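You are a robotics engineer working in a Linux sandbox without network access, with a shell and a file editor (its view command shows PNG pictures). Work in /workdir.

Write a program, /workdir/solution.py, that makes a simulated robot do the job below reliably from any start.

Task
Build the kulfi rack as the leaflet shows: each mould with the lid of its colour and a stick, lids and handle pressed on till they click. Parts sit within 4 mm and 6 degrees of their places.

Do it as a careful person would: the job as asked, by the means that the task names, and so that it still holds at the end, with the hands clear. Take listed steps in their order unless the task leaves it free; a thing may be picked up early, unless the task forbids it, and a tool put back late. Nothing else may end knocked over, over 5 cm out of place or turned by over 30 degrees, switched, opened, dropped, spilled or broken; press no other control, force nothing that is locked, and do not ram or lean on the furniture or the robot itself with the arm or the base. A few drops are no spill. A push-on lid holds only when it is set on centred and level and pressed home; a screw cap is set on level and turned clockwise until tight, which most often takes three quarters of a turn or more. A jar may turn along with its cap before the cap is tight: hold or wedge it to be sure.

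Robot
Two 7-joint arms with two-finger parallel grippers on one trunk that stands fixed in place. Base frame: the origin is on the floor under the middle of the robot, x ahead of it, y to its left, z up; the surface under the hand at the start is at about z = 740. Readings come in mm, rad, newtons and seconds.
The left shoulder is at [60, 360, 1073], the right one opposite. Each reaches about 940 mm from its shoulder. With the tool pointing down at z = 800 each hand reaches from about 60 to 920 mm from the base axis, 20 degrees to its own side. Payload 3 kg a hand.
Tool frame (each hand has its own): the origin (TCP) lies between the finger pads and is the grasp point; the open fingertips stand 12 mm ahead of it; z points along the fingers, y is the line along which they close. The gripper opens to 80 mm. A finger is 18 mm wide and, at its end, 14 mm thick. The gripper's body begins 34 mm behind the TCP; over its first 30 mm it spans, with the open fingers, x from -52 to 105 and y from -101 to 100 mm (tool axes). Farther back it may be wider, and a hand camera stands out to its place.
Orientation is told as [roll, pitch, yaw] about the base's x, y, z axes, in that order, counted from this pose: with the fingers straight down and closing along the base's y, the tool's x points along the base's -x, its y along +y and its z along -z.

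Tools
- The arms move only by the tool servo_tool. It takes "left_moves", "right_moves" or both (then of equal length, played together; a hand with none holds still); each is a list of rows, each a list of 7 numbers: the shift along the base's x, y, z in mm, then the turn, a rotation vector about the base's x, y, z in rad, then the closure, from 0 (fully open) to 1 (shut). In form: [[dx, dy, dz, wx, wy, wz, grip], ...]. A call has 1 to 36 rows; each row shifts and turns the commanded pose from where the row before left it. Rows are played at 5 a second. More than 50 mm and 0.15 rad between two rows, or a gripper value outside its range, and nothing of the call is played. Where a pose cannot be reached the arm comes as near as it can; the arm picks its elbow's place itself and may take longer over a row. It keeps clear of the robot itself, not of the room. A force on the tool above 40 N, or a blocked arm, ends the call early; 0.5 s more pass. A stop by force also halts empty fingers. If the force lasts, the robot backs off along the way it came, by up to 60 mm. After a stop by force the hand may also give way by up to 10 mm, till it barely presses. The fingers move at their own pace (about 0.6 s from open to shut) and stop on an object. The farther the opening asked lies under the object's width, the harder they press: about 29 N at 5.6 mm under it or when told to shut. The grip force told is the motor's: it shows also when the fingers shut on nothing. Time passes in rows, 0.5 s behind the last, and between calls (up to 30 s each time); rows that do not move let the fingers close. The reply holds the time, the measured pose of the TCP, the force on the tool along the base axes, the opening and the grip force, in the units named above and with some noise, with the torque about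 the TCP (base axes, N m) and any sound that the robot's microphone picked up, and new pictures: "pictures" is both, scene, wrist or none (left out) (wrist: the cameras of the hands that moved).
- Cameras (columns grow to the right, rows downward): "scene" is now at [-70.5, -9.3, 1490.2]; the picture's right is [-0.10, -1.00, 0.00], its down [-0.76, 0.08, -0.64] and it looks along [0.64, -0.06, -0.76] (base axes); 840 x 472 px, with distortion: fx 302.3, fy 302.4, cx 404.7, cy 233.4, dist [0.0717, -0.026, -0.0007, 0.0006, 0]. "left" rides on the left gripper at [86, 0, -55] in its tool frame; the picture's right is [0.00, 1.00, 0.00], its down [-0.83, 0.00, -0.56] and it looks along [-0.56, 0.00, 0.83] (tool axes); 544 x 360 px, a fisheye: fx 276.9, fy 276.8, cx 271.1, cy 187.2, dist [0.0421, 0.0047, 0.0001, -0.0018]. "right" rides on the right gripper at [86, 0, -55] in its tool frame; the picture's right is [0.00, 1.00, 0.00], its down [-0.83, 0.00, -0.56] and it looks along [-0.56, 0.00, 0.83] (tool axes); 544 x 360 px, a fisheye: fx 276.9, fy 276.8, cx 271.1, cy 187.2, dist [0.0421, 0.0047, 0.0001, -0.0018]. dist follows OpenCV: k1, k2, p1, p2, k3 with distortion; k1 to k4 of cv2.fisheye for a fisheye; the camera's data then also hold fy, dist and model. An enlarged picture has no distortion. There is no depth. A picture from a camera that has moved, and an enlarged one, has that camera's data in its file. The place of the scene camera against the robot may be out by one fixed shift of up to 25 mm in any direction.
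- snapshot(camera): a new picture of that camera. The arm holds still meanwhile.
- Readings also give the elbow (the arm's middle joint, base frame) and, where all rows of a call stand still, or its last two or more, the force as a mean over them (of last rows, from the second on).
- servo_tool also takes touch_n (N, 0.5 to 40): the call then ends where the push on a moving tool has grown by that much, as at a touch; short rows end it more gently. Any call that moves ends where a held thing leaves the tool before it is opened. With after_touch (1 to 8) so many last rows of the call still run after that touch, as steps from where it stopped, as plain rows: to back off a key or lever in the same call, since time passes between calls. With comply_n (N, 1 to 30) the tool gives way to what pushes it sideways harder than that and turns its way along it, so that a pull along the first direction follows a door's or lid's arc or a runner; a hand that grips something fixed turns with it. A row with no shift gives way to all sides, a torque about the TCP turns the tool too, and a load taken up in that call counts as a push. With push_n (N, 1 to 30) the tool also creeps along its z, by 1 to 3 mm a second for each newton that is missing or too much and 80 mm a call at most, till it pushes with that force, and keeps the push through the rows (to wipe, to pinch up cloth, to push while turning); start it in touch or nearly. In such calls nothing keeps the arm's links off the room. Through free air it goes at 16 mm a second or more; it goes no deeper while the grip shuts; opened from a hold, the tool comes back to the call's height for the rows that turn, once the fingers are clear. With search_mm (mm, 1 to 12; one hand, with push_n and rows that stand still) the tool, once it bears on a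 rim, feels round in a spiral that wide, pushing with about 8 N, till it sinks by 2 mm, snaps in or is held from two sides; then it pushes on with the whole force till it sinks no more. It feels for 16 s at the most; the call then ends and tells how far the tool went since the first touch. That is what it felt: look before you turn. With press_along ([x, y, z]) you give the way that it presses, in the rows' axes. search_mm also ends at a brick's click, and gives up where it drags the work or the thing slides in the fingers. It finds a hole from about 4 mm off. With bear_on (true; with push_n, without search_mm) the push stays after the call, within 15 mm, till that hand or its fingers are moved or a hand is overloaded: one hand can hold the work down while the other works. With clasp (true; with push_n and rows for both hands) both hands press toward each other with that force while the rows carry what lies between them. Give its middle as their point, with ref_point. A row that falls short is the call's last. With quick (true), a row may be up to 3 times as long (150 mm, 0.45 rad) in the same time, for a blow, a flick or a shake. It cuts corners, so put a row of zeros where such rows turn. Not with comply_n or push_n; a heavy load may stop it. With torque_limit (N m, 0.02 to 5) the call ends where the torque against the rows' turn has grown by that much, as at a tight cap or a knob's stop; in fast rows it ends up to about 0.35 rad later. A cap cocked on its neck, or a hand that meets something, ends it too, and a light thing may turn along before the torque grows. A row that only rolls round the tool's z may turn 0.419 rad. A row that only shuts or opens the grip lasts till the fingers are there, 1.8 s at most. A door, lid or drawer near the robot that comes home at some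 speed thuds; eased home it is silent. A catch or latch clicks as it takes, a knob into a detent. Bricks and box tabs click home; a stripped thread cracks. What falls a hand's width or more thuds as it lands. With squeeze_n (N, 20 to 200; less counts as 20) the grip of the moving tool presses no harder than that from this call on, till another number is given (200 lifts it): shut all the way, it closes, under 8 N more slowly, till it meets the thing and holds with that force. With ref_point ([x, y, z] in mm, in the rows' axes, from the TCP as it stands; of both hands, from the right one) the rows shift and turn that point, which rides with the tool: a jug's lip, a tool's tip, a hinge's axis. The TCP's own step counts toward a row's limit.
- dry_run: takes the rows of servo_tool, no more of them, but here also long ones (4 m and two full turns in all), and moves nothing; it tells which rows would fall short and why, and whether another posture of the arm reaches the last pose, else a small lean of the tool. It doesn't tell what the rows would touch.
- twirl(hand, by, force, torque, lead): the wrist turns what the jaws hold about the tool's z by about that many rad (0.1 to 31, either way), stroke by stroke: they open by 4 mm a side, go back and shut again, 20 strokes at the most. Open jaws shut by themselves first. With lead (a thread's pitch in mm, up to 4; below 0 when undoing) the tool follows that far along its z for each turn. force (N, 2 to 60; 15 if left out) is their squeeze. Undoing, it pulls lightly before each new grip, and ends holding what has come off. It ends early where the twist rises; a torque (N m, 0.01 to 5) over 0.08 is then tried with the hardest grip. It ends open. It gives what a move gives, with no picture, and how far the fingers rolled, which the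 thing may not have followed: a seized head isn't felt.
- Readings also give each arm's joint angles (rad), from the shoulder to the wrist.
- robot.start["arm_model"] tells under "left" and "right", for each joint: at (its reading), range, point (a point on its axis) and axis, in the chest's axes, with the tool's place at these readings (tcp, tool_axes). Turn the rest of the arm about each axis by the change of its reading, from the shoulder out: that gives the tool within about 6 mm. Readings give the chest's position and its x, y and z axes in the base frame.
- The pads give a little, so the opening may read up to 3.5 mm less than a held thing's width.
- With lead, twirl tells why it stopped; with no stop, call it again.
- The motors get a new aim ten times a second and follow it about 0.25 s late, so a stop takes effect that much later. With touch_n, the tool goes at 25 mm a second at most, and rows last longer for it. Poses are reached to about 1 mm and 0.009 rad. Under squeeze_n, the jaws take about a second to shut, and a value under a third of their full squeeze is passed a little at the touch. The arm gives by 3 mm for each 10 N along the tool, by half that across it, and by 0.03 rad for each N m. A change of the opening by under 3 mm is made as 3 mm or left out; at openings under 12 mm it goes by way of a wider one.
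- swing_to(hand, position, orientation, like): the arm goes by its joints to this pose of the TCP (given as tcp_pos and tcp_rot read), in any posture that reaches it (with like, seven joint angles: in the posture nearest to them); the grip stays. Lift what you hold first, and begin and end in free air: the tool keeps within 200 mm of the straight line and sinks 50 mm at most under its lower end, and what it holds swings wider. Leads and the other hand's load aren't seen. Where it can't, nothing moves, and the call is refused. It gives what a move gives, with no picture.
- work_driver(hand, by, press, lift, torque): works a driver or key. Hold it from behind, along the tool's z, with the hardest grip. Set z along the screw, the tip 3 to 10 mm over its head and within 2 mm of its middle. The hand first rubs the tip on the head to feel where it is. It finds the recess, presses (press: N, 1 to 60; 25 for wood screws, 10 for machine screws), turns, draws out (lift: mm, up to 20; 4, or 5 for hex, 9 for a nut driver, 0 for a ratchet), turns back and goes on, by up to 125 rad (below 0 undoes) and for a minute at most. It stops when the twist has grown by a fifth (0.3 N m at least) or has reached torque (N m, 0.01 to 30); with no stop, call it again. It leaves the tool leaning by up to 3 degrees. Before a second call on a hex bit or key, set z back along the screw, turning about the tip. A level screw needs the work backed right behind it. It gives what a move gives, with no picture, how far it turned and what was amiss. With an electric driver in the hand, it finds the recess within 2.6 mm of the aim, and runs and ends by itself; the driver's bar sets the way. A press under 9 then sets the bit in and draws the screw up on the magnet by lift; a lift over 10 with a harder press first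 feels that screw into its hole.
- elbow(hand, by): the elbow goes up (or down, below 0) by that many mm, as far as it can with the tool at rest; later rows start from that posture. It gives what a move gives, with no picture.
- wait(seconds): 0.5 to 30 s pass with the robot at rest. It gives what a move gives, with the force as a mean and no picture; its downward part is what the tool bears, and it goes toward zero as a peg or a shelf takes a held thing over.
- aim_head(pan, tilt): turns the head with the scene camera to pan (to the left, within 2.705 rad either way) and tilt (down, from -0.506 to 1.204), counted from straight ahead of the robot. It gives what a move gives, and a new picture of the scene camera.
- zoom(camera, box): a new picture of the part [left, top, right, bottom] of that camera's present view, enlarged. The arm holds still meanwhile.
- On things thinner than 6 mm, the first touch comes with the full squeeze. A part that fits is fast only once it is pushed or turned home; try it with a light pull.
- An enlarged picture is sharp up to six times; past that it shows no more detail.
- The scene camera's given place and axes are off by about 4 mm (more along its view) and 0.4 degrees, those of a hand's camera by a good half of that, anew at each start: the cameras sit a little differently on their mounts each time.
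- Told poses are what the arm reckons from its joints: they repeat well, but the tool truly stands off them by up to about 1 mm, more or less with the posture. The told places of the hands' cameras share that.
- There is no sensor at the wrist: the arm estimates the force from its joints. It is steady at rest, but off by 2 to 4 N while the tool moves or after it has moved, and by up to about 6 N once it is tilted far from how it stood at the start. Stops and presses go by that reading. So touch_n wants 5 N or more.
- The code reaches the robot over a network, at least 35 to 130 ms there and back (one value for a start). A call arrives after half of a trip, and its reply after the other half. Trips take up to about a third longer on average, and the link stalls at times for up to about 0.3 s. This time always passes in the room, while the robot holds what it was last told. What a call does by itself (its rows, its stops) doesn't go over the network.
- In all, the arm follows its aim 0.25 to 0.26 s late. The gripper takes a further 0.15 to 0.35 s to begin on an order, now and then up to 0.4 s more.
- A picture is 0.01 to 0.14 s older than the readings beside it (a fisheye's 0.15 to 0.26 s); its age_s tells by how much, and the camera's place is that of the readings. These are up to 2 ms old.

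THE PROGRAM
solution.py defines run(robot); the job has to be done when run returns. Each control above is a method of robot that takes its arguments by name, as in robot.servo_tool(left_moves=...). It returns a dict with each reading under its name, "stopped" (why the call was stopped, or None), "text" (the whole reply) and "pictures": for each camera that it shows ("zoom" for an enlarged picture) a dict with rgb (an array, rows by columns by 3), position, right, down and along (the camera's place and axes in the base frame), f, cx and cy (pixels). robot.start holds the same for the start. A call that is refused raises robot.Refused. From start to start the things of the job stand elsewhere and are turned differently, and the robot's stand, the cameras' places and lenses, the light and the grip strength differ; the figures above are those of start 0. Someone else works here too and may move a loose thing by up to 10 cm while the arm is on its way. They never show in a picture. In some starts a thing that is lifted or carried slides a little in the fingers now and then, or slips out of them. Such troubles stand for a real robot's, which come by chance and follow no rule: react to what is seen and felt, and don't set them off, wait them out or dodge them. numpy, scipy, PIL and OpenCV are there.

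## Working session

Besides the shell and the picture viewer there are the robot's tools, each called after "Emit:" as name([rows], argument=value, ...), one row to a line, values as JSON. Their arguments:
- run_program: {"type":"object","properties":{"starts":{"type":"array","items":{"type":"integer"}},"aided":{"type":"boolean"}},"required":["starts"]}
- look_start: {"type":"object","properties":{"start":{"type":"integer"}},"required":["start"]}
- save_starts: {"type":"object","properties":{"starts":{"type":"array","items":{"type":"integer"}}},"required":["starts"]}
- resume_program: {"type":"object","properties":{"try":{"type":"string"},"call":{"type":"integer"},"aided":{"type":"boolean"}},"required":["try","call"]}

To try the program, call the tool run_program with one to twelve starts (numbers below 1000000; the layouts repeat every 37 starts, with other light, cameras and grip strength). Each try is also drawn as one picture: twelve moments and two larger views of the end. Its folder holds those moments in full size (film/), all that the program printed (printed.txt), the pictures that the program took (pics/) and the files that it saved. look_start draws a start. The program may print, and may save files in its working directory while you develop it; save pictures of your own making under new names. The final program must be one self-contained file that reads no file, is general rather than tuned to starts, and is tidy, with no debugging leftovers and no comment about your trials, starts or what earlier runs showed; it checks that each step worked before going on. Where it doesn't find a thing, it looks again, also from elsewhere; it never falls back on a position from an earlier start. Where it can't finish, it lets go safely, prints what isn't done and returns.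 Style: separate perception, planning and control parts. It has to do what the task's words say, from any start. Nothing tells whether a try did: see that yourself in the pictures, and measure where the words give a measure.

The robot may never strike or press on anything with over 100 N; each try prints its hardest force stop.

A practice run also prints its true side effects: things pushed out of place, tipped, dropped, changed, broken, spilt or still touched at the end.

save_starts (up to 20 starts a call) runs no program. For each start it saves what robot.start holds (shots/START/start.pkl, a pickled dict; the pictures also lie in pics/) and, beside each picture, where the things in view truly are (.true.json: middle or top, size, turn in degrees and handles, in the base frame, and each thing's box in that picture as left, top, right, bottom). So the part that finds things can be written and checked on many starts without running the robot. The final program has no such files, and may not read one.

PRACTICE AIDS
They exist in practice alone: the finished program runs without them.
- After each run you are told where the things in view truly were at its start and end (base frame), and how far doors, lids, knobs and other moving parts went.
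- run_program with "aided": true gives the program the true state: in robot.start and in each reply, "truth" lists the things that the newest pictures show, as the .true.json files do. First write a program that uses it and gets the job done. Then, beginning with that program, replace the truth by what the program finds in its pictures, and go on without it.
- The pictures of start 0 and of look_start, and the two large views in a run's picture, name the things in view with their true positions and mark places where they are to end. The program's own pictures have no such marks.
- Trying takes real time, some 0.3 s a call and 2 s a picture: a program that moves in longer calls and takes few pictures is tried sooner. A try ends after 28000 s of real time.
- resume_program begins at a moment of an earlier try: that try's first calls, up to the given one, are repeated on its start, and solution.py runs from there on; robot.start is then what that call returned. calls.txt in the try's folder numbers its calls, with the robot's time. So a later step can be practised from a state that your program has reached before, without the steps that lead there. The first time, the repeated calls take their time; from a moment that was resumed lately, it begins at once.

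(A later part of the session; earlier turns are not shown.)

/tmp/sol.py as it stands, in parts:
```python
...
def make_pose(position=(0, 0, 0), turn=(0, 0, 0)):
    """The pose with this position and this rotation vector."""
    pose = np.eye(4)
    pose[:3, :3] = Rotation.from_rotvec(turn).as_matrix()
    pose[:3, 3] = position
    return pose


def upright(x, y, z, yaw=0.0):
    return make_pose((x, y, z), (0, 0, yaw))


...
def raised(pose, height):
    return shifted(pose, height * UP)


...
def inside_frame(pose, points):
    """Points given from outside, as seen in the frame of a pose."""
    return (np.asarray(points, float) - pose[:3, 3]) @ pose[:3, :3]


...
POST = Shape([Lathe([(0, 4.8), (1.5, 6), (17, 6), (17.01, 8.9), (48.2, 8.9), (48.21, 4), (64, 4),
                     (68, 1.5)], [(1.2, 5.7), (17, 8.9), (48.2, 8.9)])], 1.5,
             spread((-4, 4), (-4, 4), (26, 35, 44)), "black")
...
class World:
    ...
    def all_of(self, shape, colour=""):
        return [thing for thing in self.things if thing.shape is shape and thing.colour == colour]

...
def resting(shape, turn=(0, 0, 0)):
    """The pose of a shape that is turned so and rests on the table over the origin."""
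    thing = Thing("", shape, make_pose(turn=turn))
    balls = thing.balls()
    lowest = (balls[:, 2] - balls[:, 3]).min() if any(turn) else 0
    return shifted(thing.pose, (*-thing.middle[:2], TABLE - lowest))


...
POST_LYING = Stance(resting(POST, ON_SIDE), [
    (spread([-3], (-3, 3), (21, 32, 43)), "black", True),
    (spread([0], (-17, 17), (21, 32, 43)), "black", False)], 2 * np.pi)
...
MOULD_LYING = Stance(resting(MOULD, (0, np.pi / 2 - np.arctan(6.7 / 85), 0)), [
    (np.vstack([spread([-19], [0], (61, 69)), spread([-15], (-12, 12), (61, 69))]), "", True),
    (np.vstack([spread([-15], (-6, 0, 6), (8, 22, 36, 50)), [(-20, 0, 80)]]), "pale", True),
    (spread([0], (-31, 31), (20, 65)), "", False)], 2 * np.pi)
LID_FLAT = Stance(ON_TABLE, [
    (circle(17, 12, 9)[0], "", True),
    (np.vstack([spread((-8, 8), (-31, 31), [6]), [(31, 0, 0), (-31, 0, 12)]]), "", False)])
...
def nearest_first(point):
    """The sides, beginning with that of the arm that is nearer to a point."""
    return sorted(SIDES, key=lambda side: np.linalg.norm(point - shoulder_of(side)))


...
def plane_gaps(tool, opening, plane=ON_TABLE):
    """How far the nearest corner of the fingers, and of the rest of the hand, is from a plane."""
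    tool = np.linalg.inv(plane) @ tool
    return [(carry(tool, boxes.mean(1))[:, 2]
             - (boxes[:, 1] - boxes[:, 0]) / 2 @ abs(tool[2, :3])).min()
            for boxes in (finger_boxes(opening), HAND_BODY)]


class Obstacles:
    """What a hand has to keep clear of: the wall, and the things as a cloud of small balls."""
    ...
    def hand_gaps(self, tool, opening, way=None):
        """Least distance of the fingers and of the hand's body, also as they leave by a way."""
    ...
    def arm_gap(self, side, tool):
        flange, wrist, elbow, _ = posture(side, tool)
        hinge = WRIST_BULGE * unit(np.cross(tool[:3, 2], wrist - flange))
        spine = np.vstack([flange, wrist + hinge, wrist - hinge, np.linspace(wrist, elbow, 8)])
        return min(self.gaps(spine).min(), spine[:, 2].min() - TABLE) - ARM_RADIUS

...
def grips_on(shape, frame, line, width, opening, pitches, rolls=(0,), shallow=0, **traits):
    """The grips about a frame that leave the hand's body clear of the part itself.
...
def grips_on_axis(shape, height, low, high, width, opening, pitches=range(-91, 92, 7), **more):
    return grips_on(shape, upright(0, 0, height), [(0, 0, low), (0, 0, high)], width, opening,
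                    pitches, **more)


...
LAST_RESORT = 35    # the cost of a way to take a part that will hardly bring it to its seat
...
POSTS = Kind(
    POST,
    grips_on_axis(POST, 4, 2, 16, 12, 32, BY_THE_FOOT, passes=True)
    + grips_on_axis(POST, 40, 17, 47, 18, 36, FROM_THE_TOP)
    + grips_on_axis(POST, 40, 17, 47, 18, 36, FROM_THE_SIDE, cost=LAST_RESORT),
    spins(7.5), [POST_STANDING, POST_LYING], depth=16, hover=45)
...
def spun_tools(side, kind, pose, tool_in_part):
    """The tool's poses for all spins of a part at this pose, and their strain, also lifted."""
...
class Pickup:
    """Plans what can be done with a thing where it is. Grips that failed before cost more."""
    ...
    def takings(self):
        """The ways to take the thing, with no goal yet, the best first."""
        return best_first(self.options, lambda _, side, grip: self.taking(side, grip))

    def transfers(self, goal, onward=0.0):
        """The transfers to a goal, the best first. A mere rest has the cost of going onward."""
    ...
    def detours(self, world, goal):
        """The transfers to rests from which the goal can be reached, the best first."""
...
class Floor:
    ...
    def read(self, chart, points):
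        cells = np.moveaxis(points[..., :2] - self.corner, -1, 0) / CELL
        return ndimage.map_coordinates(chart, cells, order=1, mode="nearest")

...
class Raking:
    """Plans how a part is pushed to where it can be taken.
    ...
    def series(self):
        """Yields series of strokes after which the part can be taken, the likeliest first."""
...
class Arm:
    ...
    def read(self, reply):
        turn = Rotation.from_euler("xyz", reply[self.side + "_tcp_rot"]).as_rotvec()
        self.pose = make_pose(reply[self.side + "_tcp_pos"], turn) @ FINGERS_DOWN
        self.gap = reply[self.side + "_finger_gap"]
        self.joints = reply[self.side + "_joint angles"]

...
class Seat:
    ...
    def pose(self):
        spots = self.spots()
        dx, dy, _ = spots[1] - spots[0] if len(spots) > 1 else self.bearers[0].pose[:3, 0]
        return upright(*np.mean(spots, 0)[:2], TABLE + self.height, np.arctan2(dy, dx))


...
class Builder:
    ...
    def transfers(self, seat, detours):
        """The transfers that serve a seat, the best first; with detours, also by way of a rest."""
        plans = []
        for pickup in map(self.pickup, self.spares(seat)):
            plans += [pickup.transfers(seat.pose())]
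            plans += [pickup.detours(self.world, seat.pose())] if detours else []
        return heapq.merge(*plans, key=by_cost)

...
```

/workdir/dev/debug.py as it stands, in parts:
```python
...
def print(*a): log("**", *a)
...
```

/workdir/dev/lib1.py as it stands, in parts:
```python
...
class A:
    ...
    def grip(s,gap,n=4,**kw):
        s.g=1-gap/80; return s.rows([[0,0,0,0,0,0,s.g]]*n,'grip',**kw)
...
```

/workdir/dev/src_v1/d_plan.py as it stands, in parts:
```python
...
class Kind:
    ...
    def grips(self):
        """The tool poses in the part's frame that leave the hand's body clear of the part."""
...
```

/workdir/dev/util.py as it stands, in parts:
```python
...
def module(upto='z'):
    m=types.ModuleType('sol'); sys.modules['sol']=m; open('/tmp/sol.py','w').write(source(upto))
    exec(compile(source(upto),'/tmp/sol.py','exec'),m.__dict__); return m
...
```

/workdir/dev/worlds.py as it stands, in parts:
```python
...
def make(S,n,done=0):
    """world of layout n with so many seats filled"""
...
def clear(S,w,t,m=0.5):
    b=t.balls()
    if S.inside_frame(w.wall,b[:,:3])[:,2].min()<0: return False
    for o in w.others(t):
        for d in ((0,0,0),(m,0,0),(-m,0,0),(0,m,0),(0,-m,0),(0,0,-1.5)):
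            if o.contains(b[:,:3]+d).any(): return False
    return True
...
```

```bash
cd /workdir/dev; cat > t63.py <<'E'
# Monte Carlo: can a part that lies between base and leaflet be taken?
from worlds import *
import time, heapq
S=module()
what,variant,N=sys.argv[1],sys.argv[2],int(sys.argv[3])
if variant!='-': exec(open(variant).read(),S.__dict__)
rng=np.random.default_rng(1); res=Counter()
done={'post':0,'mould':4,'lid':8}[what]
t00=time.time()
for k in range(N):
    n=int(rng.integers(37)); w,steps=make(S,n,done); B=w.all_of(S.BASE)[0].pose
    seat=sum(steps,[])[done]; t=[c for c in seat.choices if not c.carrier or c.carrier.shape is S.HOLDER][0]; t.carrier=None
    for _ in range(500):
        x,y,a=rng.uniform(-150,150),rng.uniform(45,150),rng.uniform(0,360)
        rest={'post':S.POST_LYING.rest,'mould':S.MOULD_LYING.rest,'lid':S.LID_FLAT.rest if k%2 else S.resting(S.LID,(np.pi,0,0))}[what]
        t.pose=B@S.upright(x,y,-740,a*S.DEG)@rest
        L=S.inside_frame(w.all_of(S.LEAFLET)[0].pose,t.points)
        if clear(S,w,t) and L[:,1].max()<8: break
    else: continue
    t0=time.time(); ob=S.Obstacles(w,t); P=S.Pickup(t,ob,Counter())
    take=next(P.takings(),None); out='none'; info=''
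    if take:
        p=next(P.transfers(seat.pose()),None)
        if p is None or p.cost>S.EASY: p=next(heapq.merge(P.transfers(seat.pose()),P.detours(w,seat.pose()),key=S.by_cost),None)
        out='take' if p else 'take-nogoal'; info='cost %.0f/%.0f pitch %d'%(take.cost,p.cost if p else -1,np.degrees(np.arctan2(take.grip.pose[2,0],-take.grip.pose[2,2])))
    if out!='take' and len(sys.argv)>4:
        st=w.all_of(S.STICK)[0]
        for side in S.nearest_first(t.middle):
            plan=next((p for p in S.Pickup(st,S.Obstacles(w,st),Counter()).takings() if p.side==side),None)
            ser=plan and next(S.Raking(w,t,st,side,plan.hold).series(),None)
            if ser: out='rake'; info='%d strokes '%len(ser)+' '.join('len%d'%s.length for s in ser); break
    res[out]+=1
    print(k,'lay',n,'at %.0f %.0f %.0f'%(x,y,a),'to leaf %.0f'%-S.inside_frame(w.all_of(S.LEAFLET)[0].pose,t.middle)[1],out,info,'%.0fs'%(time.time()-t0),flush=True)
print(res,time.time()-t00)
E
cat > v1.py <<'E'
POSTS.grips += grips_on_axis(POST, 30, 17, 47, 18, 32, (-98,-105,-112,-119,-126,-133,-140,98,105,112,119,126,133,140), cost=LAST_RESORT)
POSTS.grips += grips_on_axis(POST, 4, 2, 16, 12, 32, (-119,-126,-133,-140,112,119,126,133,140), passes=True)
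E
(timeout 550 python3 t63.py post - 60 > /tmp/p0.txt &) ; timeout 550 python3 t63.py post v1.py 60 > /tmp/p1.txt; sleep 5; paste /tmp/p0.txt <(cut -d' ' -f11- /tmp/p1.txt); tail -1 /tmp/p1.txt
```

```text
0 lay 17 at 135 60 342 to leaf 45 none  0s	none  0s
1 lay 18 at -27 103 10 to leaf 59 none  0s	none  0s
2 lay 32 at 75 74 175 to leaf 22 none  0s	none  0s
3 lay 27 at 12 74 58 to leaf 25 none  0s	none  0s
4 lay 11 at -138 101 165 to leaf 18 none  0s	none  0s
5 lay 35 at -131 112 307 to leaf 43 none  0s	none  0s
6 lay 7 at 113 95 99 to leaf 54 take cost 1/9 pitch -91 1s	take cost 1/9 pitch -91 1s
7 lay 21 at -105 96 322 to leaf 26 none  0s	none  0s
8 lay 29 at 132 66 356 to leaf 6 none  0s	none  0s
9 lay 15 at 77 83 231 to leaf 36 take cost 24/54 pitch -56 15s	take cost 24/54 pitch -56 18s
10 lay 23 at -36 98 6 to leaf 47 none  0s	none  0s
11 lay 14 at 150 73 306 to leaf 50 none  0s	take cost 51/107 pitch 105 15s
12 lay 7 at 92 111 131 to leaf 36 take cost 0/7 pitch -91 1s	take cost 0/7 pitch -91 1s
13 lay 22 at -38 95 46 to leaf 31 take cost 5/7 pitch -84 0s	take cost 5/7 pitch -84 0s
14 lay 13 at -75 53 347 to leaf 31 none  0s	none  0s
15 lay 8 at 136 61 184 to leaf 63 none  0s	none  0s
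16 lay 27 at 65 74 48 to leaf 37 none  0s	none  0s
17 lay 5 at 115 78 8 to leaf 45 none  0s	none  0s
18 lay 21 at -131 55 347 to leaf 63 none  0s	none  0s
19 lay 30 at 76 80 48 to leaf 54 none  0s	take cost 40/65 pitch 105 15s
20 lay 5 at -115 57 168 to leaf 24 none  0s	none  0s
21 lay 14 at -87 59 354 to leaf 19 none  0s	none  0s
22 lay 4 at -136 52 29 to leaf 54 none  0s	none  0s
23 lay 0 at -70 75 297 to leaf 45 take cost 40/65 pitch 84 17s	take cost 40/65 pitch 84 21s
24 lay 13 at 84 74 329 to leaf 23 none  0s	none  0s
25 lay 27 at 100 83 340 to leaf 37 take-nogoal cost 50/-1 pitch 91 7s	take-nogoal cost 50/-1 pitch 91 8s
26 lay 22 at -120 95 230 to leaf 57 take-nogoal cost 49/-1 pitch -84 15s	take cost 49/89 pitch -84 18s
27 lay 30 at -68 75 341 to leaf 60 none  0s	none  0s
28 lay 26 at -85 79 195 to leaf 60 none  0s	none  0s
29 lay 35 at -30 82 351 to leaf 44 none  0s	none  0s
30 lay 35 at -18 89 255 to leaf 35 take cost 35/72 pitch 84 15s	take cost 35/72 pitch 84 17s
31 lay 6 at -58 99 94 to leaf 37 take cost 0/3 pitch -91 1s	take cost 0/3 pitch -91 1s
32 lay 26 at -24 95 288 to leaf 39 take-nogoal cost 36/-1 pitch 91 20s	take-nogoal cost 36/-1 pitch 91 24s
33 lay 14 at 92 73 226 to leaf 39 none  0s	none  0s
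34 lay 12 at 148 49 298 to leaf 37 none  0s	none  0s
35 lay 29 at 5 59 189 to leaf 27 none  0s	none  0s
36 lay 18 at -1 67 156 to leaf 96 none  0s	none  0s
37 lay 20 at 111 85 181 to leaf 28 none  0s	take cost 21/21 pitch 133 0s
38 lay 14 at 86 83 195 to leaf 29 none  0s	none  0s
39 lay 34 at 146 86 179 to leaf 80 take cost 45/67 pitch -84 17s	take cost 45/67 pitch -84 20s
40 lay 6 at -84 82 138 to leaf 56 none  0s	take cost 49/79 pitch 105 23s
41 lay 6 at -39 104 326 to leaf 31 none  0s	none  0s
42 lay 18 at 127 143 212 to leaf 22 none  0s	none  0s
43 lay 31 at -149 67 274 to leaf 43 take cost 41/67 pitch 77 13s	take cost 41/67 pitch 77 15s
44 lay 30 at -90 75 219 to leaf 60 none  0s	none  0s
45 lay 5 at 101 68 216 to leaf 52 none  0s	none  0s
46 lay 10 at -38 57 189 to leaf 22 none  0s	none  0s
47 lay 19 at -40 71 40 to leaf 31 none  0s	none  0s
48 lay 10 at -16 57 196 to leaf 20 none  0s	none  0s
49 lay 16 at 37 106 26 to leaf 22 none  0s	none  0s
50 lay 27 at 96 65 329 to leaf 52 none  0s	none  0s
51 lay 23 at -68 115 333 to leaf 29 none  0s	none  0s
52 lay 10 at -147 79 335 to leaf 16 none  0s	none  0s
53 lay 1 at 87 86 309 to leaf 59 take-nogoal cost 37/-1 pitch 91 14s	take-nogoal cost 37/-1 pitch 91 16s
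54 lay 22 at -46 65 345 to leaf 61 none  0s	none  0s
55 lay 11 at -19 75 39 to leaf 25 none  0s	none  0s
56 lay 23 at 92 109 77 to leaf 41 take cost 1/5 pitch -91 1s	take cost 1/5 pitch -91 1s
57 lay 27 at 138 86 271 to leaf 42 none  0s	none  0s
58 lay 36 at 18 116 115 to leaf 37 take cost 1/4 pitch -84 1s	take cost 1/4 pitch -84 1s
59 lay 23 at 109 88 53 to leaf 62 take cost 43/63 pitch -91 21s	take cost 36/57 pitch -98 26s
Counter({'none': 44, 'take': 12, 'take-nogoal': 4}) 165.96318769454956	
Counter({'none': 40, 'take': 17, 'take-nogoal': 3}) 254.83610248565674
```

```bash
cd /workdir/dev; cat > v2.py <<'E'
POSTS.grips += grips_on(POST, make_pose((0, 0, 34), (np.pi / 2, 0, 0)), [(0, 0, 31), (0, 0, 37)], 68, 80, [0], cost=20)
E
cat v1.py v2.py > v3.py
(timeout 550 python3 t63.py post v2.py 60 > /tmp/p0.txt &) ; timeout 560 python3 t63.py post v3.py 60 > /tmp/p1.txt; sleep 5; paste /tmp/p0.txt <(cut -d' ' -f11- /tmp/p1.txt); tail -1 /tmp/p1.txt
```

```text
0 lay 17 at 135 60 342 to leaf 45 take-nogoal cost 25/-1 pitch 0 10s	take-nogoal cost 25/-1 pitch 0 12s
1 lay 18 at -27 103 10 to leaf 59 none  0s	none  0s
2 lay 32 at 75 74 175 to leaf 22 take cost 27/120 pitch 0 12s	take cost 27/120 pitch 0 13s
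3 lay 27 at 12 74 58 to leaf 25 none  0s	none  0s
4 lay 11 at -138 101 165 to leaf 18 none  0s	none  0s
5 lay 35 at -131 112 307 to leaf 43 none  0s	none  0s
6 lay 7 at 113 95 99 to leaf 54 take cost 1/9 pitch -91 1s	take cost 1/9 pitch -91 1s
7 lay 21 at -105 96 322 to leaf 26 none  0s	none  0s
8 lay 29 at 132 66 356 to leaf 6 none  0s	none  0s
9 lay 15 at 77 83 231 to leaf 36 take cost 24/54 pitch -56 15s	take cost 24/54 pitch -56 18s
10 lay 23 at -36 98 6 to leaf 47 none  0s	none  0s
11 lay 14 at 150 73 306 to leaf 50 none  0s	take cost 51/107 pitch 105 15s
12 lay 7 at 92 111 131 to leaf 36 take cost 0/7 pitch -91 1s	take cost 0/7 pitch -91 1s
13 lay 22 at -38 95 46 to leaf 31 take cost 5/7 pitch -84 0s	take cost 5/7 pitch -84 0s
14 lay 13 at -75 53 347 to leaf 31 none  0s	none  0s
15 lay 8 at 136 61 184 to leaf 63 none  0s	none  0s
16 lay 27 at 65 74 48 to leaf 37 none  0s	none  0s
17 lay 5 at 115 78 8 to leaf 45 none  0s	none  0s
18 lay 21 at -131 55 347 to leaf 63 none  0s	none  0s
19 lay 30 at 76 80 48 to leaf 54 none  0s	take cost 40/65 pitch 105 15s
20 lay 5 at -115 57 168 to leaf 24 none  0s	none  0s
21 lay 14 at -87 59 354 to leaf 19 none  0s	none  0s
22 lay 4 at -136 52 29 to leaf 54 take cost 33/136 pitch 0 10s	take cost 33/136 pitch 0 12s
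23 lay 0 at -70 75 297 to leaf 45 take cost 40/65 pitch 84 17s	take cost 40/65 pitch 84 19s
24 lay 13 at 84 74 329 to leaf 23 none  0s	none  1s
25 lay 27 at 100 83 340 to leaf 37 take-nogoal cost 37/-1 pitch 0 6s	take-nogoal cost 37/-1 pitch 0 8s
26 lay 22 at -120 95 230 to leaf 57 take-nogoal cost 49/-1 pitch -84 14s	take cost 49/89 pitch -84 17s
27 lay 30 at -68 75 341 to leaf 60 none  0s	none  0s
28 lay 26 at -85 79 195 to leaf 60 take cost 20/50 pitch 0 16s	take cost 20/50 pitch 0 21s
29 lay 35 at -30 82 351 to leaf 44 take-nogoal cost 33/-1 pitch 0 12s	take-nogoal cost 33/-1 pitch 0 14s
30 lay 35 at -18 89 255 to leaf 35 take cost 35/72 pitch 84 14s	take cost 35/72 pitch 84 16s
31 lay 6 at -58 99 94 to leaf 37 take cost 0/3 pitch -91 1s	take cost 0/3 pitch -91 1s
32 lay 26 at -24 95 288 to leaf 39 take-nogoal cost 36/-1 pitch 91 18s	take-nogoal cost 36/-1 pitch 91 23s
33 lay 14 at 92 73 226 to leaf 39 none  0s	none  0s
34 lay 12 at 148 49 298 to leaf 37 none  0s	none  0s
35 lay 29 at 5 59 189 to leaf 27 take cost 54/82 pitch 0 15s	take cost 54/82 pitch 0 19s
36 lay 18 at -1 67 156 to leaf 96 none  0s	none  0s
37 lay 20 at 111 85 181 to leaf 28 take cost 21/37 pitch 0 18s	take cost 21/21 pitch 0 0s
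38 lay 14 at 86 83 195 to leaf 29 take cost 27/63 pitch 0 12s	take cost 27/63 pitch 0 15s
39 lay 34 at 146 86 179 to leaf 80 take cost 22/49 pitch 0 16s	take cost 22/49 pitch 0 20s
40 lay 6 at -84 82 138 to leaf 56 none  0s	take cost 49/79 pitch 105 22s
41 lay 6 at -39 104 326 to leaf 31 take cost 35/64 pitch 0 18s	take cost 35/64 pitch 0 22s
42 lay 18 at 127 143 212 to leaf 22 take cost 35/51 pitch 0 10s	take cost 35/51 pitch 0 12s
43 lay 31 at -149 67 274 to leaf 43 take cost 41/67 pitch 77 13s	take cost 41/67 pitch 77 15s
44 lay 30 at -90 75 219 to leaf 60 none  0s	none  0s
45 lay 5 at 101 68 216 to leaf 52 none  0s	none  0s
46 lay 10 at -38 57 189 to leaf 22 none  0s	none  0s
47 lay 19 at -40 71 40 to leaf 31 none  0s	none  0s
48 lay 10 at -16 57 196 to leaf 20 none  0s	none  0s
49 lay 16 at 37 106 26 to leaf 22 none  0s	none  0s
50 lay 27 at 96 65 329 to leaf 52 none  0s	none  0s
51 lay 23 at -68 115 333 to leaf 29 none  0s	none  1s
52 lay 10 at -147 79 335 to leaf 16 none  0s	none  0s
53 lay 1 at 87 86 309 to leaf 59 take-nogoal cost 37/-1 pitch 91 14s	take-nogoal cost 37/-1 pitch 91 17s
54 lay 22 at -46 65 345 to leaf 61 take cost 34/52 pitch 0 14s	take cost 34/52 pitch 0 17s
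55 lay 11 at -19 75 39 to leaf 25 none  0s	none  0s
56 lay 23 at 92 109 77 to leaf 41 take cost 1/5 pitch -91 1s	take cost 1/5 pitch -91 1s
57 lay 27 at 138 86 271 to leaf 42 none  0s	none  0s
58 lay 36 at 18 116 115 to leaf 37 take cost 1/4 pitch -84 1s	take cost 1/4 pitch -84 1s
59 lay 23 at 109 88 53 to leaf 62 take cost 43/63 pitch -91 20s	take cost 36/57 pitch -98 25s
Counter({'none': 33, 'take': 21, 'take-nogoal': 6}) 307.4548087120056	
Counter({'none': 30, 'take': 25, 'take-nogoal': 5}) 400.9145419597626
```

```bash
cd /workdir; cat src/e_control.py
```

```text
# ======================================================================================
# Control
# ======================================================================================

ROWS_PER_CALL = 36
FULL_OPENING = 80.0
EASY_JOINTS = [0.0, -0.2, 0.0, 2.3, 0.0, 1.0, 0.0]


class Setback(Exception):
    """Something did not go as planned; the step can be tried again."""


class Slip(Setback):
    """The held part has left the fingers."""


def call(robot, control, **arguments):
    try:
        return getattr(robot, control)(**arguments)
    except robot.Refused as why:
        raise Setback(f"{control} was refused: {why}") from why


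def row_between(start, goal, closure):
    turn = Rotation.from_matrix(goal[:3, :3] @ start[:3, :3].T).as_rotvec()
    return [float(value) for value in (*(goal[:3, 3] - start[:3, 3]), *turn, closure)]


def zoom_box(view, points, margin, square):
    """The part of the view's picture that lies round these points."""
    size = np.array(view.rgb.shape[1::-1])
    pixels = np.clip(view.project(points), 0, size)
    pad = margin * view.scale(points)[:, None]
    low, high = (pixels - pad).min(0), (pixels + pad).max(0)
    half = np.clip((high - low).max() if square else high - low, 90, size) / 2
    centre = np.clip((low + high) / 2, half, size - half)
    return [int(round(value)) for value in (*(centre - half), *(centre + half))]


class Head:
    """The scene camera. The shift mends its told place."""

    def __init__(self, robot):
        self.robot, self.shift = robot, np.zeros(3)
        self.picture = robot.start["pictures"]["scene"]

    def view(self, picture):
        view = View(picture)
        view.pose = shifted(view.told, self.shift)
        return view

    def turn(self, by):
        pan, tilt = self.robot.start["head pan, tilt"]
        self.picture = call(self.robot, "aim_head", pan=pan + by, tilt=tilt)["pictures"]["scene"]
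        return self.view(self.picture)

    def look(self, points):
        box = zoom_box(self.view(self.picture), points, 0, square=False)
        return self.view(call(self.robot, "zoom", camera="scene", box=box)["pictures"]["zoom"])


class Arm:
    """One arm with its gripper and its camera.

    The aim is the commanded pose. The hold is the pose of the held part in the tool's frame; the
    first hold is what it was as the part was taken. Among the parts, the hand has a way out: a
    direction, and a pose up to which to follow it.
    """

    def __init__(self, robot, side):
        self.robot, self.side = robot, side
        self.part = self.grip = self.hold = self.first_hold = self.way_out = None
        self.read(robot.start)
        self.aim, self.opening, self.snapped = self.pose, FULL_OPENING, False
        self.picture = robot.start["pictures"][side]
        self.mount = np.linalg.inv(self.pose) @ View(self.picture).told
        self.correction = np.eye(4)

    @property
    def load(self):
        return self.part and replace(self.part, pose=self.hold)

    @property
    def carried(self):
        return self.part and replace(self.part, pose=self.pose @ self.hold)

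    @property
    def twisted(self):
        return abs(self.joints[2]) > 75 * DEG or abs(self.joints[4]) > 120 * DEG

    def forearm(self):
        """Points along the middle of the forearm and its bulge, as the joints stand now."""
        model, hinges = self.robot.start["arm_model"][self.side], []
        link = make_pose(self.robot.start["chest position"])
        for point, axis, turn in zip(np.array(model["point"]), np.array(model["axis"]),
                                     np.subtract(self.joints, model["at"])):
            hinges.append((carry(link, point), link[:3, :3] @ axis))
            link = link @ make_pose(point, turn * axis) @ make_pose(-point)
        (elbow, _), _, (wrist, across) = hinges[3:6]
        return np.vstack([wrist - WRIST_BULGE * across, np.linspace(wrist, elbow, 8)])

    def read(self, reply):
        turn = Rotation.from_euler("xyz", reply[self.side + "_tcp_rot"]).as_rotvec()
        self.pose = make_pose(reply[self.side + "_tcp_pos"], turn) @ FINGERS_DOWN
        self.gap = reply[self.side + "_finger_gap"]
        self.joints = reply[self.side + "_joint angles"]

    def rows(self, poses):
        closure = 1 - self.opening / FULL_OPENING
        rows = [row_between(a, b, closure) for a, b in zip([self.aim, *poses], poses)]
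        return {self.side + "_moves": rows}

    def legs(self, corners, length, turn, gently=False):
        return [pose for start, goal in zip([self.aim, *corners], corners)
                for pose in in_steps(self.side, start, goal, length, turn, gently)]

    def play(self, poses, **options):
        """Commands these poses one after the other; tells why it stopped early, if it did."""
        for first in range(0, len(poses), ROWS_PER_CALL):
            chunk = poses[first:first + ROWS_PER_CALL]
            reply = call(self.robot, "servo_tool", **self.rows(chunk), **options)
            self.read(reply)
            stopped = reply["stopped"]
            self.aim = self.pose if stopped or "push_n" in options else chunk[-1]
            self.snapped |= any(line.startswith("heard") and "snap" in line
                                for line in reply["text"].splitlines())
            self.check_grip(stopped or "")
            if stopped:
                return stopped
        return None

    def check_grip(self, stopped):
        if self.part and (self.gap < 0.8 * self.grip.width - 1 or "left the tool" in stopped):
            self.part.lost_at = self.carried.middle
            name, self.part, self.opening = self.part.name, None, self.grip.opening
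            raise Slip(f"the {name} slipped out of the fingers")

    def move(self, *corners, step):
        """Moves through free air; gives how far the arm then is from its aim."""
        stopped = self.play(self.legs(corners, step, step / 320, gently=True) + [corners[-1]])
        if stopped:
            raise Setback(f"the {self.side} arm was stopped: {stopped}")
        miss = np.linalg.norm(self.pose[:3, 3] - self.aim[:3, 3])
        self.aim, = between(self.side, self.aim, self.pose, [1.0 if miss > 1.5 else 0.3])
        return miss

    def go_to(self, goal, within=1.0):
        """Moves straight to a pose and corrects what is left, sideways above all."""
        for _ in range(3):
            self.move(goal, step=20)
            miss = self.pose[:3, 3] - goal[:3, 3]
            if np.linalg.norm(miss * (1, 1, 0.4)) < within:
                return
        if np.linalg.norm(miss) > 3:
            raise Setback(f"the {self.side} arm falls short of its goal")

    def ahead_of(self, pose, way=UP):
        """How far the tool stands from a pose, counted along a way."""
        return (self.pose[:3, 3] - pose[:3, 3]) @ way

    def close_in(self, goal, touch, step, way=UP):
        """Goes against a way till it is level with the goal or bears with that force."""
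        length = (self.aim[:3, 3] - goal[:3, 3]) @ way
        depths = np.linspace(0, length, int(max(length, 0) / step) + 2)[1:]
        return self.play([shifted(self.aim, -depth * way) for depth in depths], touch_n=touch)

    def feel_for_table(self, goal):
        """Goes down to a little under the goal or till it touches, and rises just clear."""
        self.close_in(raised(goal, -4), touch=6, step=1)
        self.move(raised(self.pose, 0.7), step=5)

    def feel_for_hole(self, push):
        """Feels round in a spiral till the held part sinks."""
        self.play([self.aim] * 3, push_n=push, search_mm=4, press_along=[0, 0, -1])

    def withdraw(self):
        """Leaves by the way out."""
        if self.way_out:
            way, end = self.way_out
            self.move(shifted(self.aim, max(-self.ahead_of(end, way), 0) * way), step=13)
            self.way_out = None

    def set_fingers(self, opening):
        self.opening = opening
        self.play([self.aim] * 3)

    def grasp(self, thing, grip, spin):
        """Shuts the fingers on a thing, which draws it to the middle between them."""
        self.set_fingers(0)
        if abs(self.gap - grip.width) > min(4, grip.width / 2):
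            gap = self.gap
            self.set_fingers(grip.opening)
            raise Setback(f"the fingers closed to {gap:.0f} mm, not on the {thing.name}")
        self.part, self.grip, self.hold = thing, grip, np.linalg.inv(self.pose) @ thing.pose
        self.hold[1, 3] -= min(carry(self.hold @ spin, grip.line), key=np.linalg.norm)[1]
        self.first_hold, thing.carrier = self.hold, None

    def let_go(self, pose):
        """Opens the fingers; the part is expected to come to rest at this pose."""
        self.part.pose, self.part = pose, None
        self.set_fingers(self.grip.opening)

    def swing(self, position):
        """Swings to a place, fingers down, and into an easy posture."""
        self.read(call(self.robot, "swing_to", hand=self.side, position=position,
                       orientation=[0, 0, 0], like=EASY_JOINTS))
        self.aim = self.pose

    def reaches(self, corners):
        """Whether the arm can follow a way, as far as a dry run tells."""
        length = 80
        while len(poses := self.legs(corners, length, length / 250)) > ROWS_PER_CALL:
            length *= 1.2
        return "short" not in call(self.robot, "dry_run", **self.rows(poses))["text"]

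    def view(self, picture):
        return View(picture, self.correction, [Fingers(self.pose, self.gap)])

    def outlook(self):
        """The camera as it stands now, with no new picture."""
        view = self.view(self.picture)
        view.pose = self.pose @ self.mount @ self.correction
        return view

    def look(self, points=None, margin=8):
        """An enlarged picture of these points, or the whole picture."""
        if points is None:
            return self.view(call(self.robot, "snapshot", camera=self.side)["pictures"][self.side])
        box = zoom_box(self.outlook(), points, margin, square=True)
        return self.view(call(self.robot, "zoom", camera=self.side, box=box)["pictures"]["zoom"])


def parking(side):
    return make_pose((360, 460 * SIDES[side], 1400)) @ FINGERS_DOWN


class Crew:
    """Both arms. One works at a time, while the other waits out of its way."""

    def __init__(self, robot, world):
        self.world = world
        self.arms = {side: Arm(robot, side) for side in SIDES}
        self.arm = self.arms["left"]

    @property
    def other(self):
        return self.arms[OTHER[self.arm.side]]

    def obstacles(self, thing=None):
        return Obstacles(self.world, thing, self.arm.part)

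    def route(self, start, goal, load=None, thing=None):
        """The corners of a clear way for the working arm, with a thing as its load or without."""
        return plan_route(self.arm.side, start, goal, self.obstacles(thing),
                          max(self.arm.opening, self.arm.gap), load or self.arm.load)

    def travel(self, goal):
        """Takes the working hand to a pose; with no load, it arrives in an easy posture."""
        arm = self.arm
        arm.withdraw()
        miss = arm.move(*self.route(arm.aim, goal), step=28 if arm.part else 42)
        if arm.twisted and not arm.part:
            self.untwist()
            miss = arm.move(*self.route(arm.aim, goal), step=42)
        if miss > 8:
            raise Setback(f"the {arm.side} arm falls short of its goal")

    def can_travel(self, goal, *beyond):
        return self.arm.reaches([*self.route(self.arm.aim, goal), *beyond])

    def check_room(self, goal):
        """Makes sure that the forearm, as the arm has set it, stays clear up to a near pose."""
        points = self.arm.forearm() + goal[:3, 3] - self.arm.pose[:3, 3]
        if self.obstacles().gaps(points).min() < ARM_RADIUS:
            raise Setback(f"the {self.arm.side} forearm has no room")

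    def rise(self):
        """Lifts the working hand above all things."""
        self.arm.withdraw()
        self.arm.move(raised(self.arm.aim, max(1130 - self.arm.aim[2, 3], 0)), step=42)

    def untwist(self):
        """Swings the working arm into an easy posture, in the free air before the robot."""
        arm, place = self.arm, [450, 220 * SIDES[self.arm.side], 1140]
        self.rise()
        arm.move(shifted(arm.aim, place - arm.aim[:3, 3]), step=42)
        with contextlib.suppress(Setback):
            arm.swing(place)

    def park(self):
        """Takes the working arm out of the way."""
        arm, goal = self.arm, parking(self.arm.side)
        if np.linalg.norm(arm.pose[:3, 3] - goal[:3, 3]) > 20:
            arm.withdraw()
            if arm.twisted or not self.can_travel(goal):
                self.untwist()
            self.travel(goal)

    def clear_view(self):
        """Parks both arms, high over things that are not known yet."""
        for arm in self.arms.values():
            self.arm = arm
            self.rise()
            self.park()

    def separate(self):
        """Parks both arms after they have met; the one that holds a part goes on working."""
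        try:
            for arm in (self.other, self.arm):
                self.arm = arm
                self.park()
        finally:
            self.arm = max(self.arms.values(), key=lambda arm: arm.part is not None)

    def take(self, side):
        """Makes the arm of this side the working one."""
        if side != self.arm.side:
            self.park()
            self.arm = self.arms[side]
        if self.arm.twisted and not self.arm.part:
            self.untwist()
        return self.arm
```

```bash
cd /workdir/dev; cat > v2.py <<'E'
POSTS.grips += [grip for turn in (-np.pi / 2, np.pi / 2) for grip in grips_on(POST, make_pose((0, 0, 34), (turn, 0, 0)), [(0, 0, 31), (0, 0, 37)], 68, 80, [0], cost=15)]
E
cat v1.py v2.py > v3.py
(timeout 570 python3 t63.py post v2.py 60 > /tmp/p0.txt &) ; timeout 570 python3 t63.py post v3.py 60 > /tmp/p1.txt; paste /tmp/p0.txt <(cut -d' ' -f11- /tmp/p1.txt); tail -1 /tmp/p1.txt
```

```text
0 lay 17 at 135 60 342 to leaf 45 take-nogoal cost 17/-1 pitch 0 10s	take-nogoal cost 17/-1 pitch 0 12s
1 lay 18 at -27 103 10 to leaf 59 none  0s	none  0s
2 lay 32 at 75 74 175 to leaf 22 take cost 22/115 pitch 0 12s	take cost 22/115 pitch 0 14s
3 lay 27 at 12 74 58 to leaf 25 none  0s	none  0s
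4 lay 11 at -138 101 165 to leaf 18 none  0s	none  0s
5 lay 35 at -131 112 307 to leaf 43 none  0s	none  0s
6 lay 7 at 113 95 99 to leaf 54 take cost 1/9 pitch -91 1s	take cost 1/9 pitch -91 1s
7 lay 21 at -105 96 322 to leaf 26 none  0s	none  0s
8 lay 29 at 132 66 356 to leaf 6 none  0s	none  0s
9 lay 15 at 77 83 231 to leaf 36 take cost 24/54 pitch -56 15s	take cost 24/54 pitch -56 18s
10 lay 23 at -36 98 6 to leaf 47 none  0s	none  1s
11 lay 14 at 150 73 306 to leaf 50 none  1s	take cost 51/107 pitch 105 15s
12 lay 7 at 92 111 131 to leaf 36 take cost 0/7 pitch -91 1s	take cost 0/7 pitch -91 1s
13 lay 22 at -38 95 46 to leaf 31 take cost 5/7 pitch -84 0s	take cost 5/7 pitch -84 0s
14 lay 13 at -75 53 347 to leaf 31 none  0s	none  1s
15 lay 8 at 136 61 184 to leaf 63 none  0s	none  0s
16 lay 27 at 65 74 48 to leaf 37 none  0s	none  0s
17 lay 5 at 115 78 8 to leaf 45 none  0s	none  1s
18 lay 21 at -131 55 347 to leaf 63 none  0s	none  0s
19 lay 30 at 76 80 48 to leaf 54 none  0s	take cost 40/65 pitch 105 15s
20 lay 5 at -115 57 168 to leaf 24 none  0s	none  0s
21 lay 14 at -87 59 354 to leaf 19 take cost 34/78 pitch 0 13s	take cost 34/78 pitch 0 14s
22 lay 4 at -136 52 29 to leaf 54 take cost 25/124 pitch 0 10s	take cost 25/124 pitch 0 11s
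23 lay 0 at -70 75 297 to leaf 45 take cost 40/65 pitch 84 17s	take cost 40/65 pitch 84 20s
24 lay 13 at 84 74 329 to leaf 23 none  0s	none  1s
25 lay 27 at 100 83 340 to leaf 37 take-nogoal cost 32/-1 pitch 0 7s	take-nogoal cost 32/-1 pitch 0 8s
26 lay 22 at -120 95 230 to leaf 57 take-nogoal cost 49/-1 pitch -84 14s	take cost 49/89 pitch -84 17s
27 lay 30 at -68 75 341 to leaf 60 none  0s	none  0s
28 lay 26 at -85 79 195 to leaf 60 take cost 15/45 pitch 0 18s	take cost 15/45 pitch 0 22s
29 lay 35 at -30 82 351 to leaf 44 take-nogoal cost 15/-1 pitch 0 13s	take-nogoal cost 15/-1 pitch 0 14s
30 lay 35 at -18 89 255 to leaf 35 take cost 35/72 pitch 84 14s	take cost 35/72 pitch 84 16s
31 lay 6 at -58 99 94 to leaf 37 take cost 0/3 pitch -91 1s	take cost 0/3 pitch -91 1s
32 lay 26 at -24 95 288 to leaf 39 take-nogoal cost 36/-1 pitch 91 19s	take-nogoal cost 36/-1 pitch 91 23s
33 lay 14 at 92 73 226 to leaf 39 none  0s	none  1s
34 lay 12 at 148 49 298 to leaf 37 none  0s	none  1s
35 lay 29 at 5 59 189 to leaf 27 take cost 49/77 pitch 0 15s	take cost 49/77 pitch 0 19s
36 lay 18 at -1 67 156 to leaf 96 none  0s	none  1s
37 lay 20 at 111 85 181 to leaf 28 take cost 16/32 pitch 0 18s	take cost 16/21 pitch 0 0s
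38 lay 14 at 86 83 195 to leaf 29 take cost 22/58 pitch 0 13s	take cost 22/58 pitch 0 16s
39 lay 34 at 146 86 179 to leaf 80 take cost 17/44 pitch 0 16s	take cost 17/44 pitch 0 20s
40 lay 6 at -84 82 138 to leaf 56 none  0s	take cost 49/79 pitch 105 23s
41 lay 6 at -39 104 326 to leaf 31 take cost 30/59 pitch 0 19s	take cost 30/59 pitch 0 23s
42 lay 18 at 127 143 212 to leaf 22 take cost 30/46 pitch 0 10s	take cost 30/46 pitch 0 12s
43 lay 31 at -149 67 274 to leaf 43 take cost 41/67 pitch 77 13s	take cost 41/67 pitch 77 15s
44 lay 30 at -90 75 219 to leaf 60 none  0s	none  0s
45 lay 5 at 101 68 216 to leaf 52 none  0s	none  1s
46 lay 10 at -38 57 189 to leaf 22 none  0s	none  0s
47 lay 19 at -40 71 40 to leaf 31 none  0s	none  0s
48 lay 10 at -16 57 196 to leaf 20 none  0s	none  0s
49 lay 16 at 37 106 26 to leaf 22 none  0s	none  1s
50 lay 27 at 96 65 329 to leaf 52 none  0s	none  1s
51 lay 23 at -68 115 333 to leaf 29 none  0s	none  1s
52 lay 10 at -147 79 335 to leaf 16 none  0s	none  0s
53 lay 1 at 87 86 309 to leaf 59 take-nogoal cost 37/-1 pitch 91 15s	take-nogoal cost 37/-1 pitch 91 16s
54 lay 22 at -46 65 345 to leaf 61 take cost 29/47 pitch 0 15s	take cost 29/47 pitch 0 18s
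55 lay 11 at -19 75 39 to leaf 25 none  0s	none  0s
56 lay 23 at 92 109 77 to leaf 41 take cost 1/5 pitch -91 1s	take cost 1/5 pitch -91 1s
57 lay 27 at 138 86 271 to leaf 42 none  0s	none  1s
58 lay 36 at 18 116 115 to leaf 37 take cost 1/4 pitch -84 1s	take cost 1/4 pitch -84 1s
59 lay 23 at 109 88 53 to leaf 62 take cost 43/63 pitch -91 22s	take cost 36/57 pitch -98 25s
Counter({'none': 32, 'take': 22, 'take-nogoal': 6}) 332.4749186038971	
Counter({'none': 29, 'take': 26, 'take-nogoal': 5}) 427.5205192565918
```

```bash
cd /workdir/dev; cat > t64.py <<'E'
from worlds import *
S=module(); exec(open('v2.py').read(),S.__dict__)
for n,x,y,a in ((18,-27,103,10),(23,-36,98,6),(8,136,61,184),(21,-131,55,347),(16,37,106,26)):
    w,steps=make(S,n,0); B=w.all_of(S.BASE)[0].pose; t=w.all_of(S.POST)[0]; t.carrier=None
    t.pose=B@S.upright(x,y,-740,a*S.DEG)@S.POST_LYING.rest; ob=S.Obstacles(w,t); print('==',n,t.middle)
    for side in S.SIDES:
        for g in S.POSTS.grips[-2:]:
            c,tools=S.spun_tools(side,S.POSTS,t.pose,g.pose)
            for i in np.argsort(c)[:4]:
                if c[i]<np.inf:
                    T=S.raised(tools[i],4.5)
                    print(side,'c%.0f'%c[i],'x',T[:3,0],'z',T[:3,2],np.array(ob.hand_gaps(T,80,S.UP)),'arm %.0f'%ob.arm_gap(side,T),S.plane_gaps(T,80)[1].round())
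E
python3 t64.py
```

```text
== 18 [756.92 -21.74 748.51]
left c1 x [-0.76  0.53 -0.38] z [ 0.31 -0.22 -0.92] [-3.16  3.62] arm 3 13.0
left c2 x [-0.71  0.5  -0.5 ] z [ 0.41 -0.29 -0.87] [-2.44 -7.75] arm -26 -2.0
left c2 x [-0.79  0.55 -0.26] z [ 0.21 -0.15 -0.97] [-2.61 19.31] arm 33 29.0
left c3 x [-0.65  0.46 -0.61] z [ 0.5  -0.35 -0.79] [ -1.9  -15.63] arm -46 -18.0
left c3 x [ 0.76 -0.53  0.38] z [ 0.31 -0.22 -0.92] [-3.16 24.03] arm 3 34.0
left c3 x [ 0.71 -0.5   0.5 ] z [ 0.41 -0.29 -0.87] [-2.44 15.21] arm -26 25.0
left c3 x [ 0.79 -0.55  0.26] z [ 0.21 -0.15 -0.97] [-2.61  8.89] arm 33 42.0
left c4 x [ 0.65 -0.46  0.61] z [ 0.5  -0.35 -0.79] [-1.9   6.26] arm -46 16.0
right c2 x [-0.76  0.53 -0.38] z [ 0.31 -0.22 -0.92] [-3.16  3.62] arm 16 13.0
right c3 x [-0.79  0.55 -0.26] z [ 0.21 -0.15 -0.97] [-2.61 19.31] arm 37 29.0
right c3 x [-0.71  0.5  -0.5 ] z [ 0.41 -0.29 -0.87] [-2.44 -7.75] arm -1 -2.0
right c3 x [-0.81  0.57 -0.13] z [ 0.11 -0.07 -0.99] [-1.5  28.44] arm 61 45.0
right c2 x [ 0.76 -0.53  0.38] z [ 0.31 -0.22 -0.92] [-3.16 24.03] arm 16 34.0
right c2 x [ 0.79 -0.55  0.26] z [ 0.21 -0.15 -0.97] [-2.61  8.89] arm 37 42.0
right c2 x [ 0.71 -0.5   0.5 ] z [ 0.41 -0.29 -0.87] [-2.44 15.21] arm -1 25.0
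right c3 x [ 0.81 -0.57  0.13] z [ 0.11 -0.07 -0.99] [-1.5  -0.97] arm 61 45.0
== 23 [604.2  118.56 748.51]
left c0 x [-1.   -0.07  0.  ] z [-0. -0. -1.] [ -2.81 -21.43] arm 67 48.0
left c0 x [-0.99 -0.07 -0.13] z [ 0.13  0.01 -0.99] [ -2.31 -21.81] arm 39 45.0
left c0 x [-0.99 -0.07  0.13] z [-0.13 -0.01 -0.99] [ -2.81 -22.42] arm 69 45.0
left c0 x [-0.96 -0.07 -0.26] z [ 0.26  0.02 -0.97] [ -3.45 -22.93] arm 11 29.0
left c0 x [ 1.    0.07 -0.  ] z [-0. -0. -1.] [ -2.81 -21.43] arm 67 48.0
left c0 x [0.99 0.07 0.13] z [ 0.13  0.01 -0.99] [ -2.31 -21.81] arm 39 45.0
left c1 x [ 0.99  0.07 -0.13] z [-0.13 -0.01 -0.99] [ -2.81 -22.42] arm 69 45.0
left c1 x [0.96 0.07 0.26] z [ 0.26  0.02 -0.97] [ -3.45 -22.93] arm 11 42.0
right c2 x [-1.   -0.07  0.  ] z [-0. -0. -1.] [ -2.81 -21.43] arm 63 48.0
right c2 x [-0.99 -0.07 -0.13] z [ 0.13  0.01 -0.99] [ -2.31 -21.81] arm 36 45.0
right c2 x [-0.96 -0.07 -0.26] z [ 0.26  0.02 -0.97] [ -3.45 -22.93] arm 11 29.0
right c3 x [-0.99 -0.07  0.13] z [-0.13 -0.01 -0.99] [ -2.81 -22.42] arm 69 45.0
right c2 x [ 1.    0.07 -0.  ] z [-0. -0. -1.] [ -2.81 -21.43] arm 63 48.0
right c2 x [0.99 0.07 0.13] z [ 0.13  0.01 -0.99] [ -2.31 -21.81] arm 36 45.0
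right c2 x [0.96 0.07 0.26] z [ 0.26  0.02 -0.97] [ -3.45 -22.93] arm 11 42.0
right c3 x [0.92 0.06 0.38] z [ 0.38  0.03 -0.92] [ -4.07 -22.69] arm -10 34.0
== 8 [ 604.33 -224.88  748.51]
left c5 x [ 0.73 -0.57  0.38] z [ 0.3  -0.24 -0.92] [-6.58 -3.25] arm 10 34.0
left c5 x [ 0.68 -0.53  0.5 ] z [ 0.39 -0.31 -0.87] [-5.93 -0.92] arm -8 25.0
left c5 x [ 0.63 -0.49  0.61] z [ 0.48 -0.37 -0.79] [-5.34 -6.45] arm -20 16.0
left c6 x [ 0.76 -0.59  0.26] z [ 0.2  -0.16 -0.97] [-6.99 -8.18] arm 31 42.0
left c4 x [-0.73  0.57 -0.38] z [ 0.3  -0.24 -0.92] [-6.58 -3.25] arm 10 13.0
left c5 x [-0.68  0.53 -0.5 ] z [ 0.39 -0.31 -0.87] [-5.93 -2.34] arm -8 -2.0
left c5 x [-0.76  0.59 -0.26] z [ 0.2  -0.16 -0.97] [-6.99 -8.18] arm 31 29.0
left c6 x [-0.63  0.49 -0.61] z [ 0.48 -0.37 -0.79] [ -5.34 -13.17] arm -20 -18.0
right c0 x [ 0.79 -0.62  0.  ] z [ 0. -0. -1.] [ -6.6 -19.5] arm 33 48.0
right c0 x [ 0.78 -0.61  0.13] z [ 0.1  -0.08 -0.99] [ -6.74 -13.3 ] arm 34 45.0
right c0 x [ 0.78 -0.61 -0.13] z [-0.1   0.08 -0.99] [ -6.56 -22.06] arm 35 45.0
right c1 x [ 0.76 -0.59  0.26] z [ 0.2  -0.16 -0.97] [-6.99 -8.18] arm 37 42.0
right c0 x [-0.79  0.62 -0.  ] z [ 0. -0. -1.] [ -6.6 -19.5] arm 33 48.0
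right c0 x [-0.78  0.61  0.13] z [-0.1   0.08 -0.99] [ -6.56 -22.06] arm 35 45.0
right c0 x [-0.78  0.61 -0.13] z [ 0.1  -0.08 -0.99] [ -6.74 -13.3 ] arm 34 45.0
right c1 x [-0.76  0.59 -0.26] z [ 0.2  -0.16 -0.97] [-6.99 -8.18] arm 37 29.0
== 21 [739.72 -88.09 748.51]
left c4 x [-0.35  0.79 -0.5 ] z [ 0.2  -0.46 -0.87] [ -5.46 -17.93] arm 3 -2.0
left c4 x [-0.38  0.84 -0.38] z [ 0.16 -0.35 -0.92] [ -5.8  -11.15] arm 22 13.0
left c5 x [-0.32  0.72 -0.61] z [ 0.25 -0.56 -0.79] [ -5.18 -21.2 ] arm -7 -18.0
left c6 x [-0.39  0.88 -0.26] z [ 0.11 -0.24 -0.97] [-6.22 -6.46] arm 46 29.0
left c6 x [ 0.2  -0.46  0.87] z [ 0.35 -0.79 -0.5 ] [ -4.8  -36.23] arm -28 -10.0
left c7 x [ 0.25 -0.56  0.79] z [ 0.32 -0.72 -0.61] [ -4.85 -32.19] arm -27 -2.0
left c7 x [ 0.16 -0.35  0.92] z [ 0.38 -0.84 -0.38] [ -4.83 -39.07] arm -43 -19.0
left c8 x [ 0.11 -0.24  0.97] z [ 0.39 -0.88 -0.26] [ -4.94 -41.78] arm -48 -26.0
right c1 x [-0.4   0.91  0.13] z [-0.05  0.12 -0.99] [-7.23  2.9 ] arm 59 45.0
right c1 x [-0.41  0.91  0.  ] z [-0.  0. -1.] [-7.2  -0.61] arm 78 48.0
right c1 x [-0.4   0.91 -0.13] z [ 0.05 -0.12 -0.99] [-6.68 -3.84] arm 60 45.0
right c1 x [-0.39  0.88  0.26] z [-0.11  0.24 -0.97] [-7.23  9.36] arm 42 42.0
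right c0 x [ 0.41 -0.91 -0.  ] z [-0.  0. -1.] [-7.2  -6.48] arm 78 48.0
right c0 x [ 0.4  -0.91  0.13] z [ 0.05 -0.12 -0.99] [-6.68  2.53] arm 60 45.0
right c0 x [ 0.4  -0.91 -0.13] z [-0.05  0.12 -0.99] [ -7.23 -12.34] arm 59 45.0
right c1 x [ 0.39 -0.88  0.26] z [ 0.11 -0.24 -0.97] [-6.22 -5.77] arm 40 42.0
== 16 [680.34 -10.84 748.51]
left c1 x [-0.91 -0.42  0.  ] z [-0. -0. -1.] [ -3.35 -10.62] arm 72 48.0
left c1 x [-0.9  -0.42 -0.13] z [ 0.12  0.06 -0.99] [-2.75 -6.36] arm 51 45.0
left c1 x [-0.9  -0.42  0.13] z [-0.12 -0.06 -0.99] [ -3.16 -15.11] arm 50 45.0
left c1 x [-0.88 -0.41 -0.26] z [ 0.23  0.11 -0.97] [-2.32 -2.53] arm 25 29.0
left c1 x [ 0.91  0.42 -0.  ] z [-0. -0. -1.] [ -3.35 -17.89] arm 72 48.0
left c1 x [0.9  0.42 0.13] z [ 0.12  0.06 -0.99] [ -2.75 -17.56] arm 51 45.0
left c1 x [ 0.9   0.42 -0.13] z [-0.12 -0.06 -0.99] [ -3.16 -15.56] arm 50 45.0
left c1 x [0.88 0.41 0.26] z [ 0.23  0.11 -0.97] [-2.32 -9.11] arm 25 42.0
right c0 x [-0.91 -0.42  0.  ] z [-0. -0. -1.] [ -3.35 -10.62] arm 72 48.0
right c0 x [-0.9  -0.42 -0.13] z [ 0.12  0.06 -0.99] [-2.75 -6.36] arm 50 45.0
right c1 x [-0.88 -0.41 -0.26] z [ 0.23  0.11 -0.97] [-2.32 -2.53] arm 26 29.0
right c1 x [-0.9  -0.42  0.13] z [-0.12 -0.06 -0.99] [ -3.16 -15.11] arm 50 45.0
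right c1 x [ 0.91  0.42 -0.  ] z [-0. -0. -1.] [ -3.35 -17.89] arm 72 48.0
right c1 x [0.9  0.42 0.13] z [ 0.12  0.06 -0.99] [ -2.75 -17.56] arm 50 45.0
right c1 x [0.88 0.41 0.26] z [ 0.23  0.11 -0.97] [-2.32 -9.11] arm 26 42.0
right c1 x [0.84 0.39 0.38] z [ 0.35  0.16 -0.92] [-2.06 -1.59] arm 2 34.0
```

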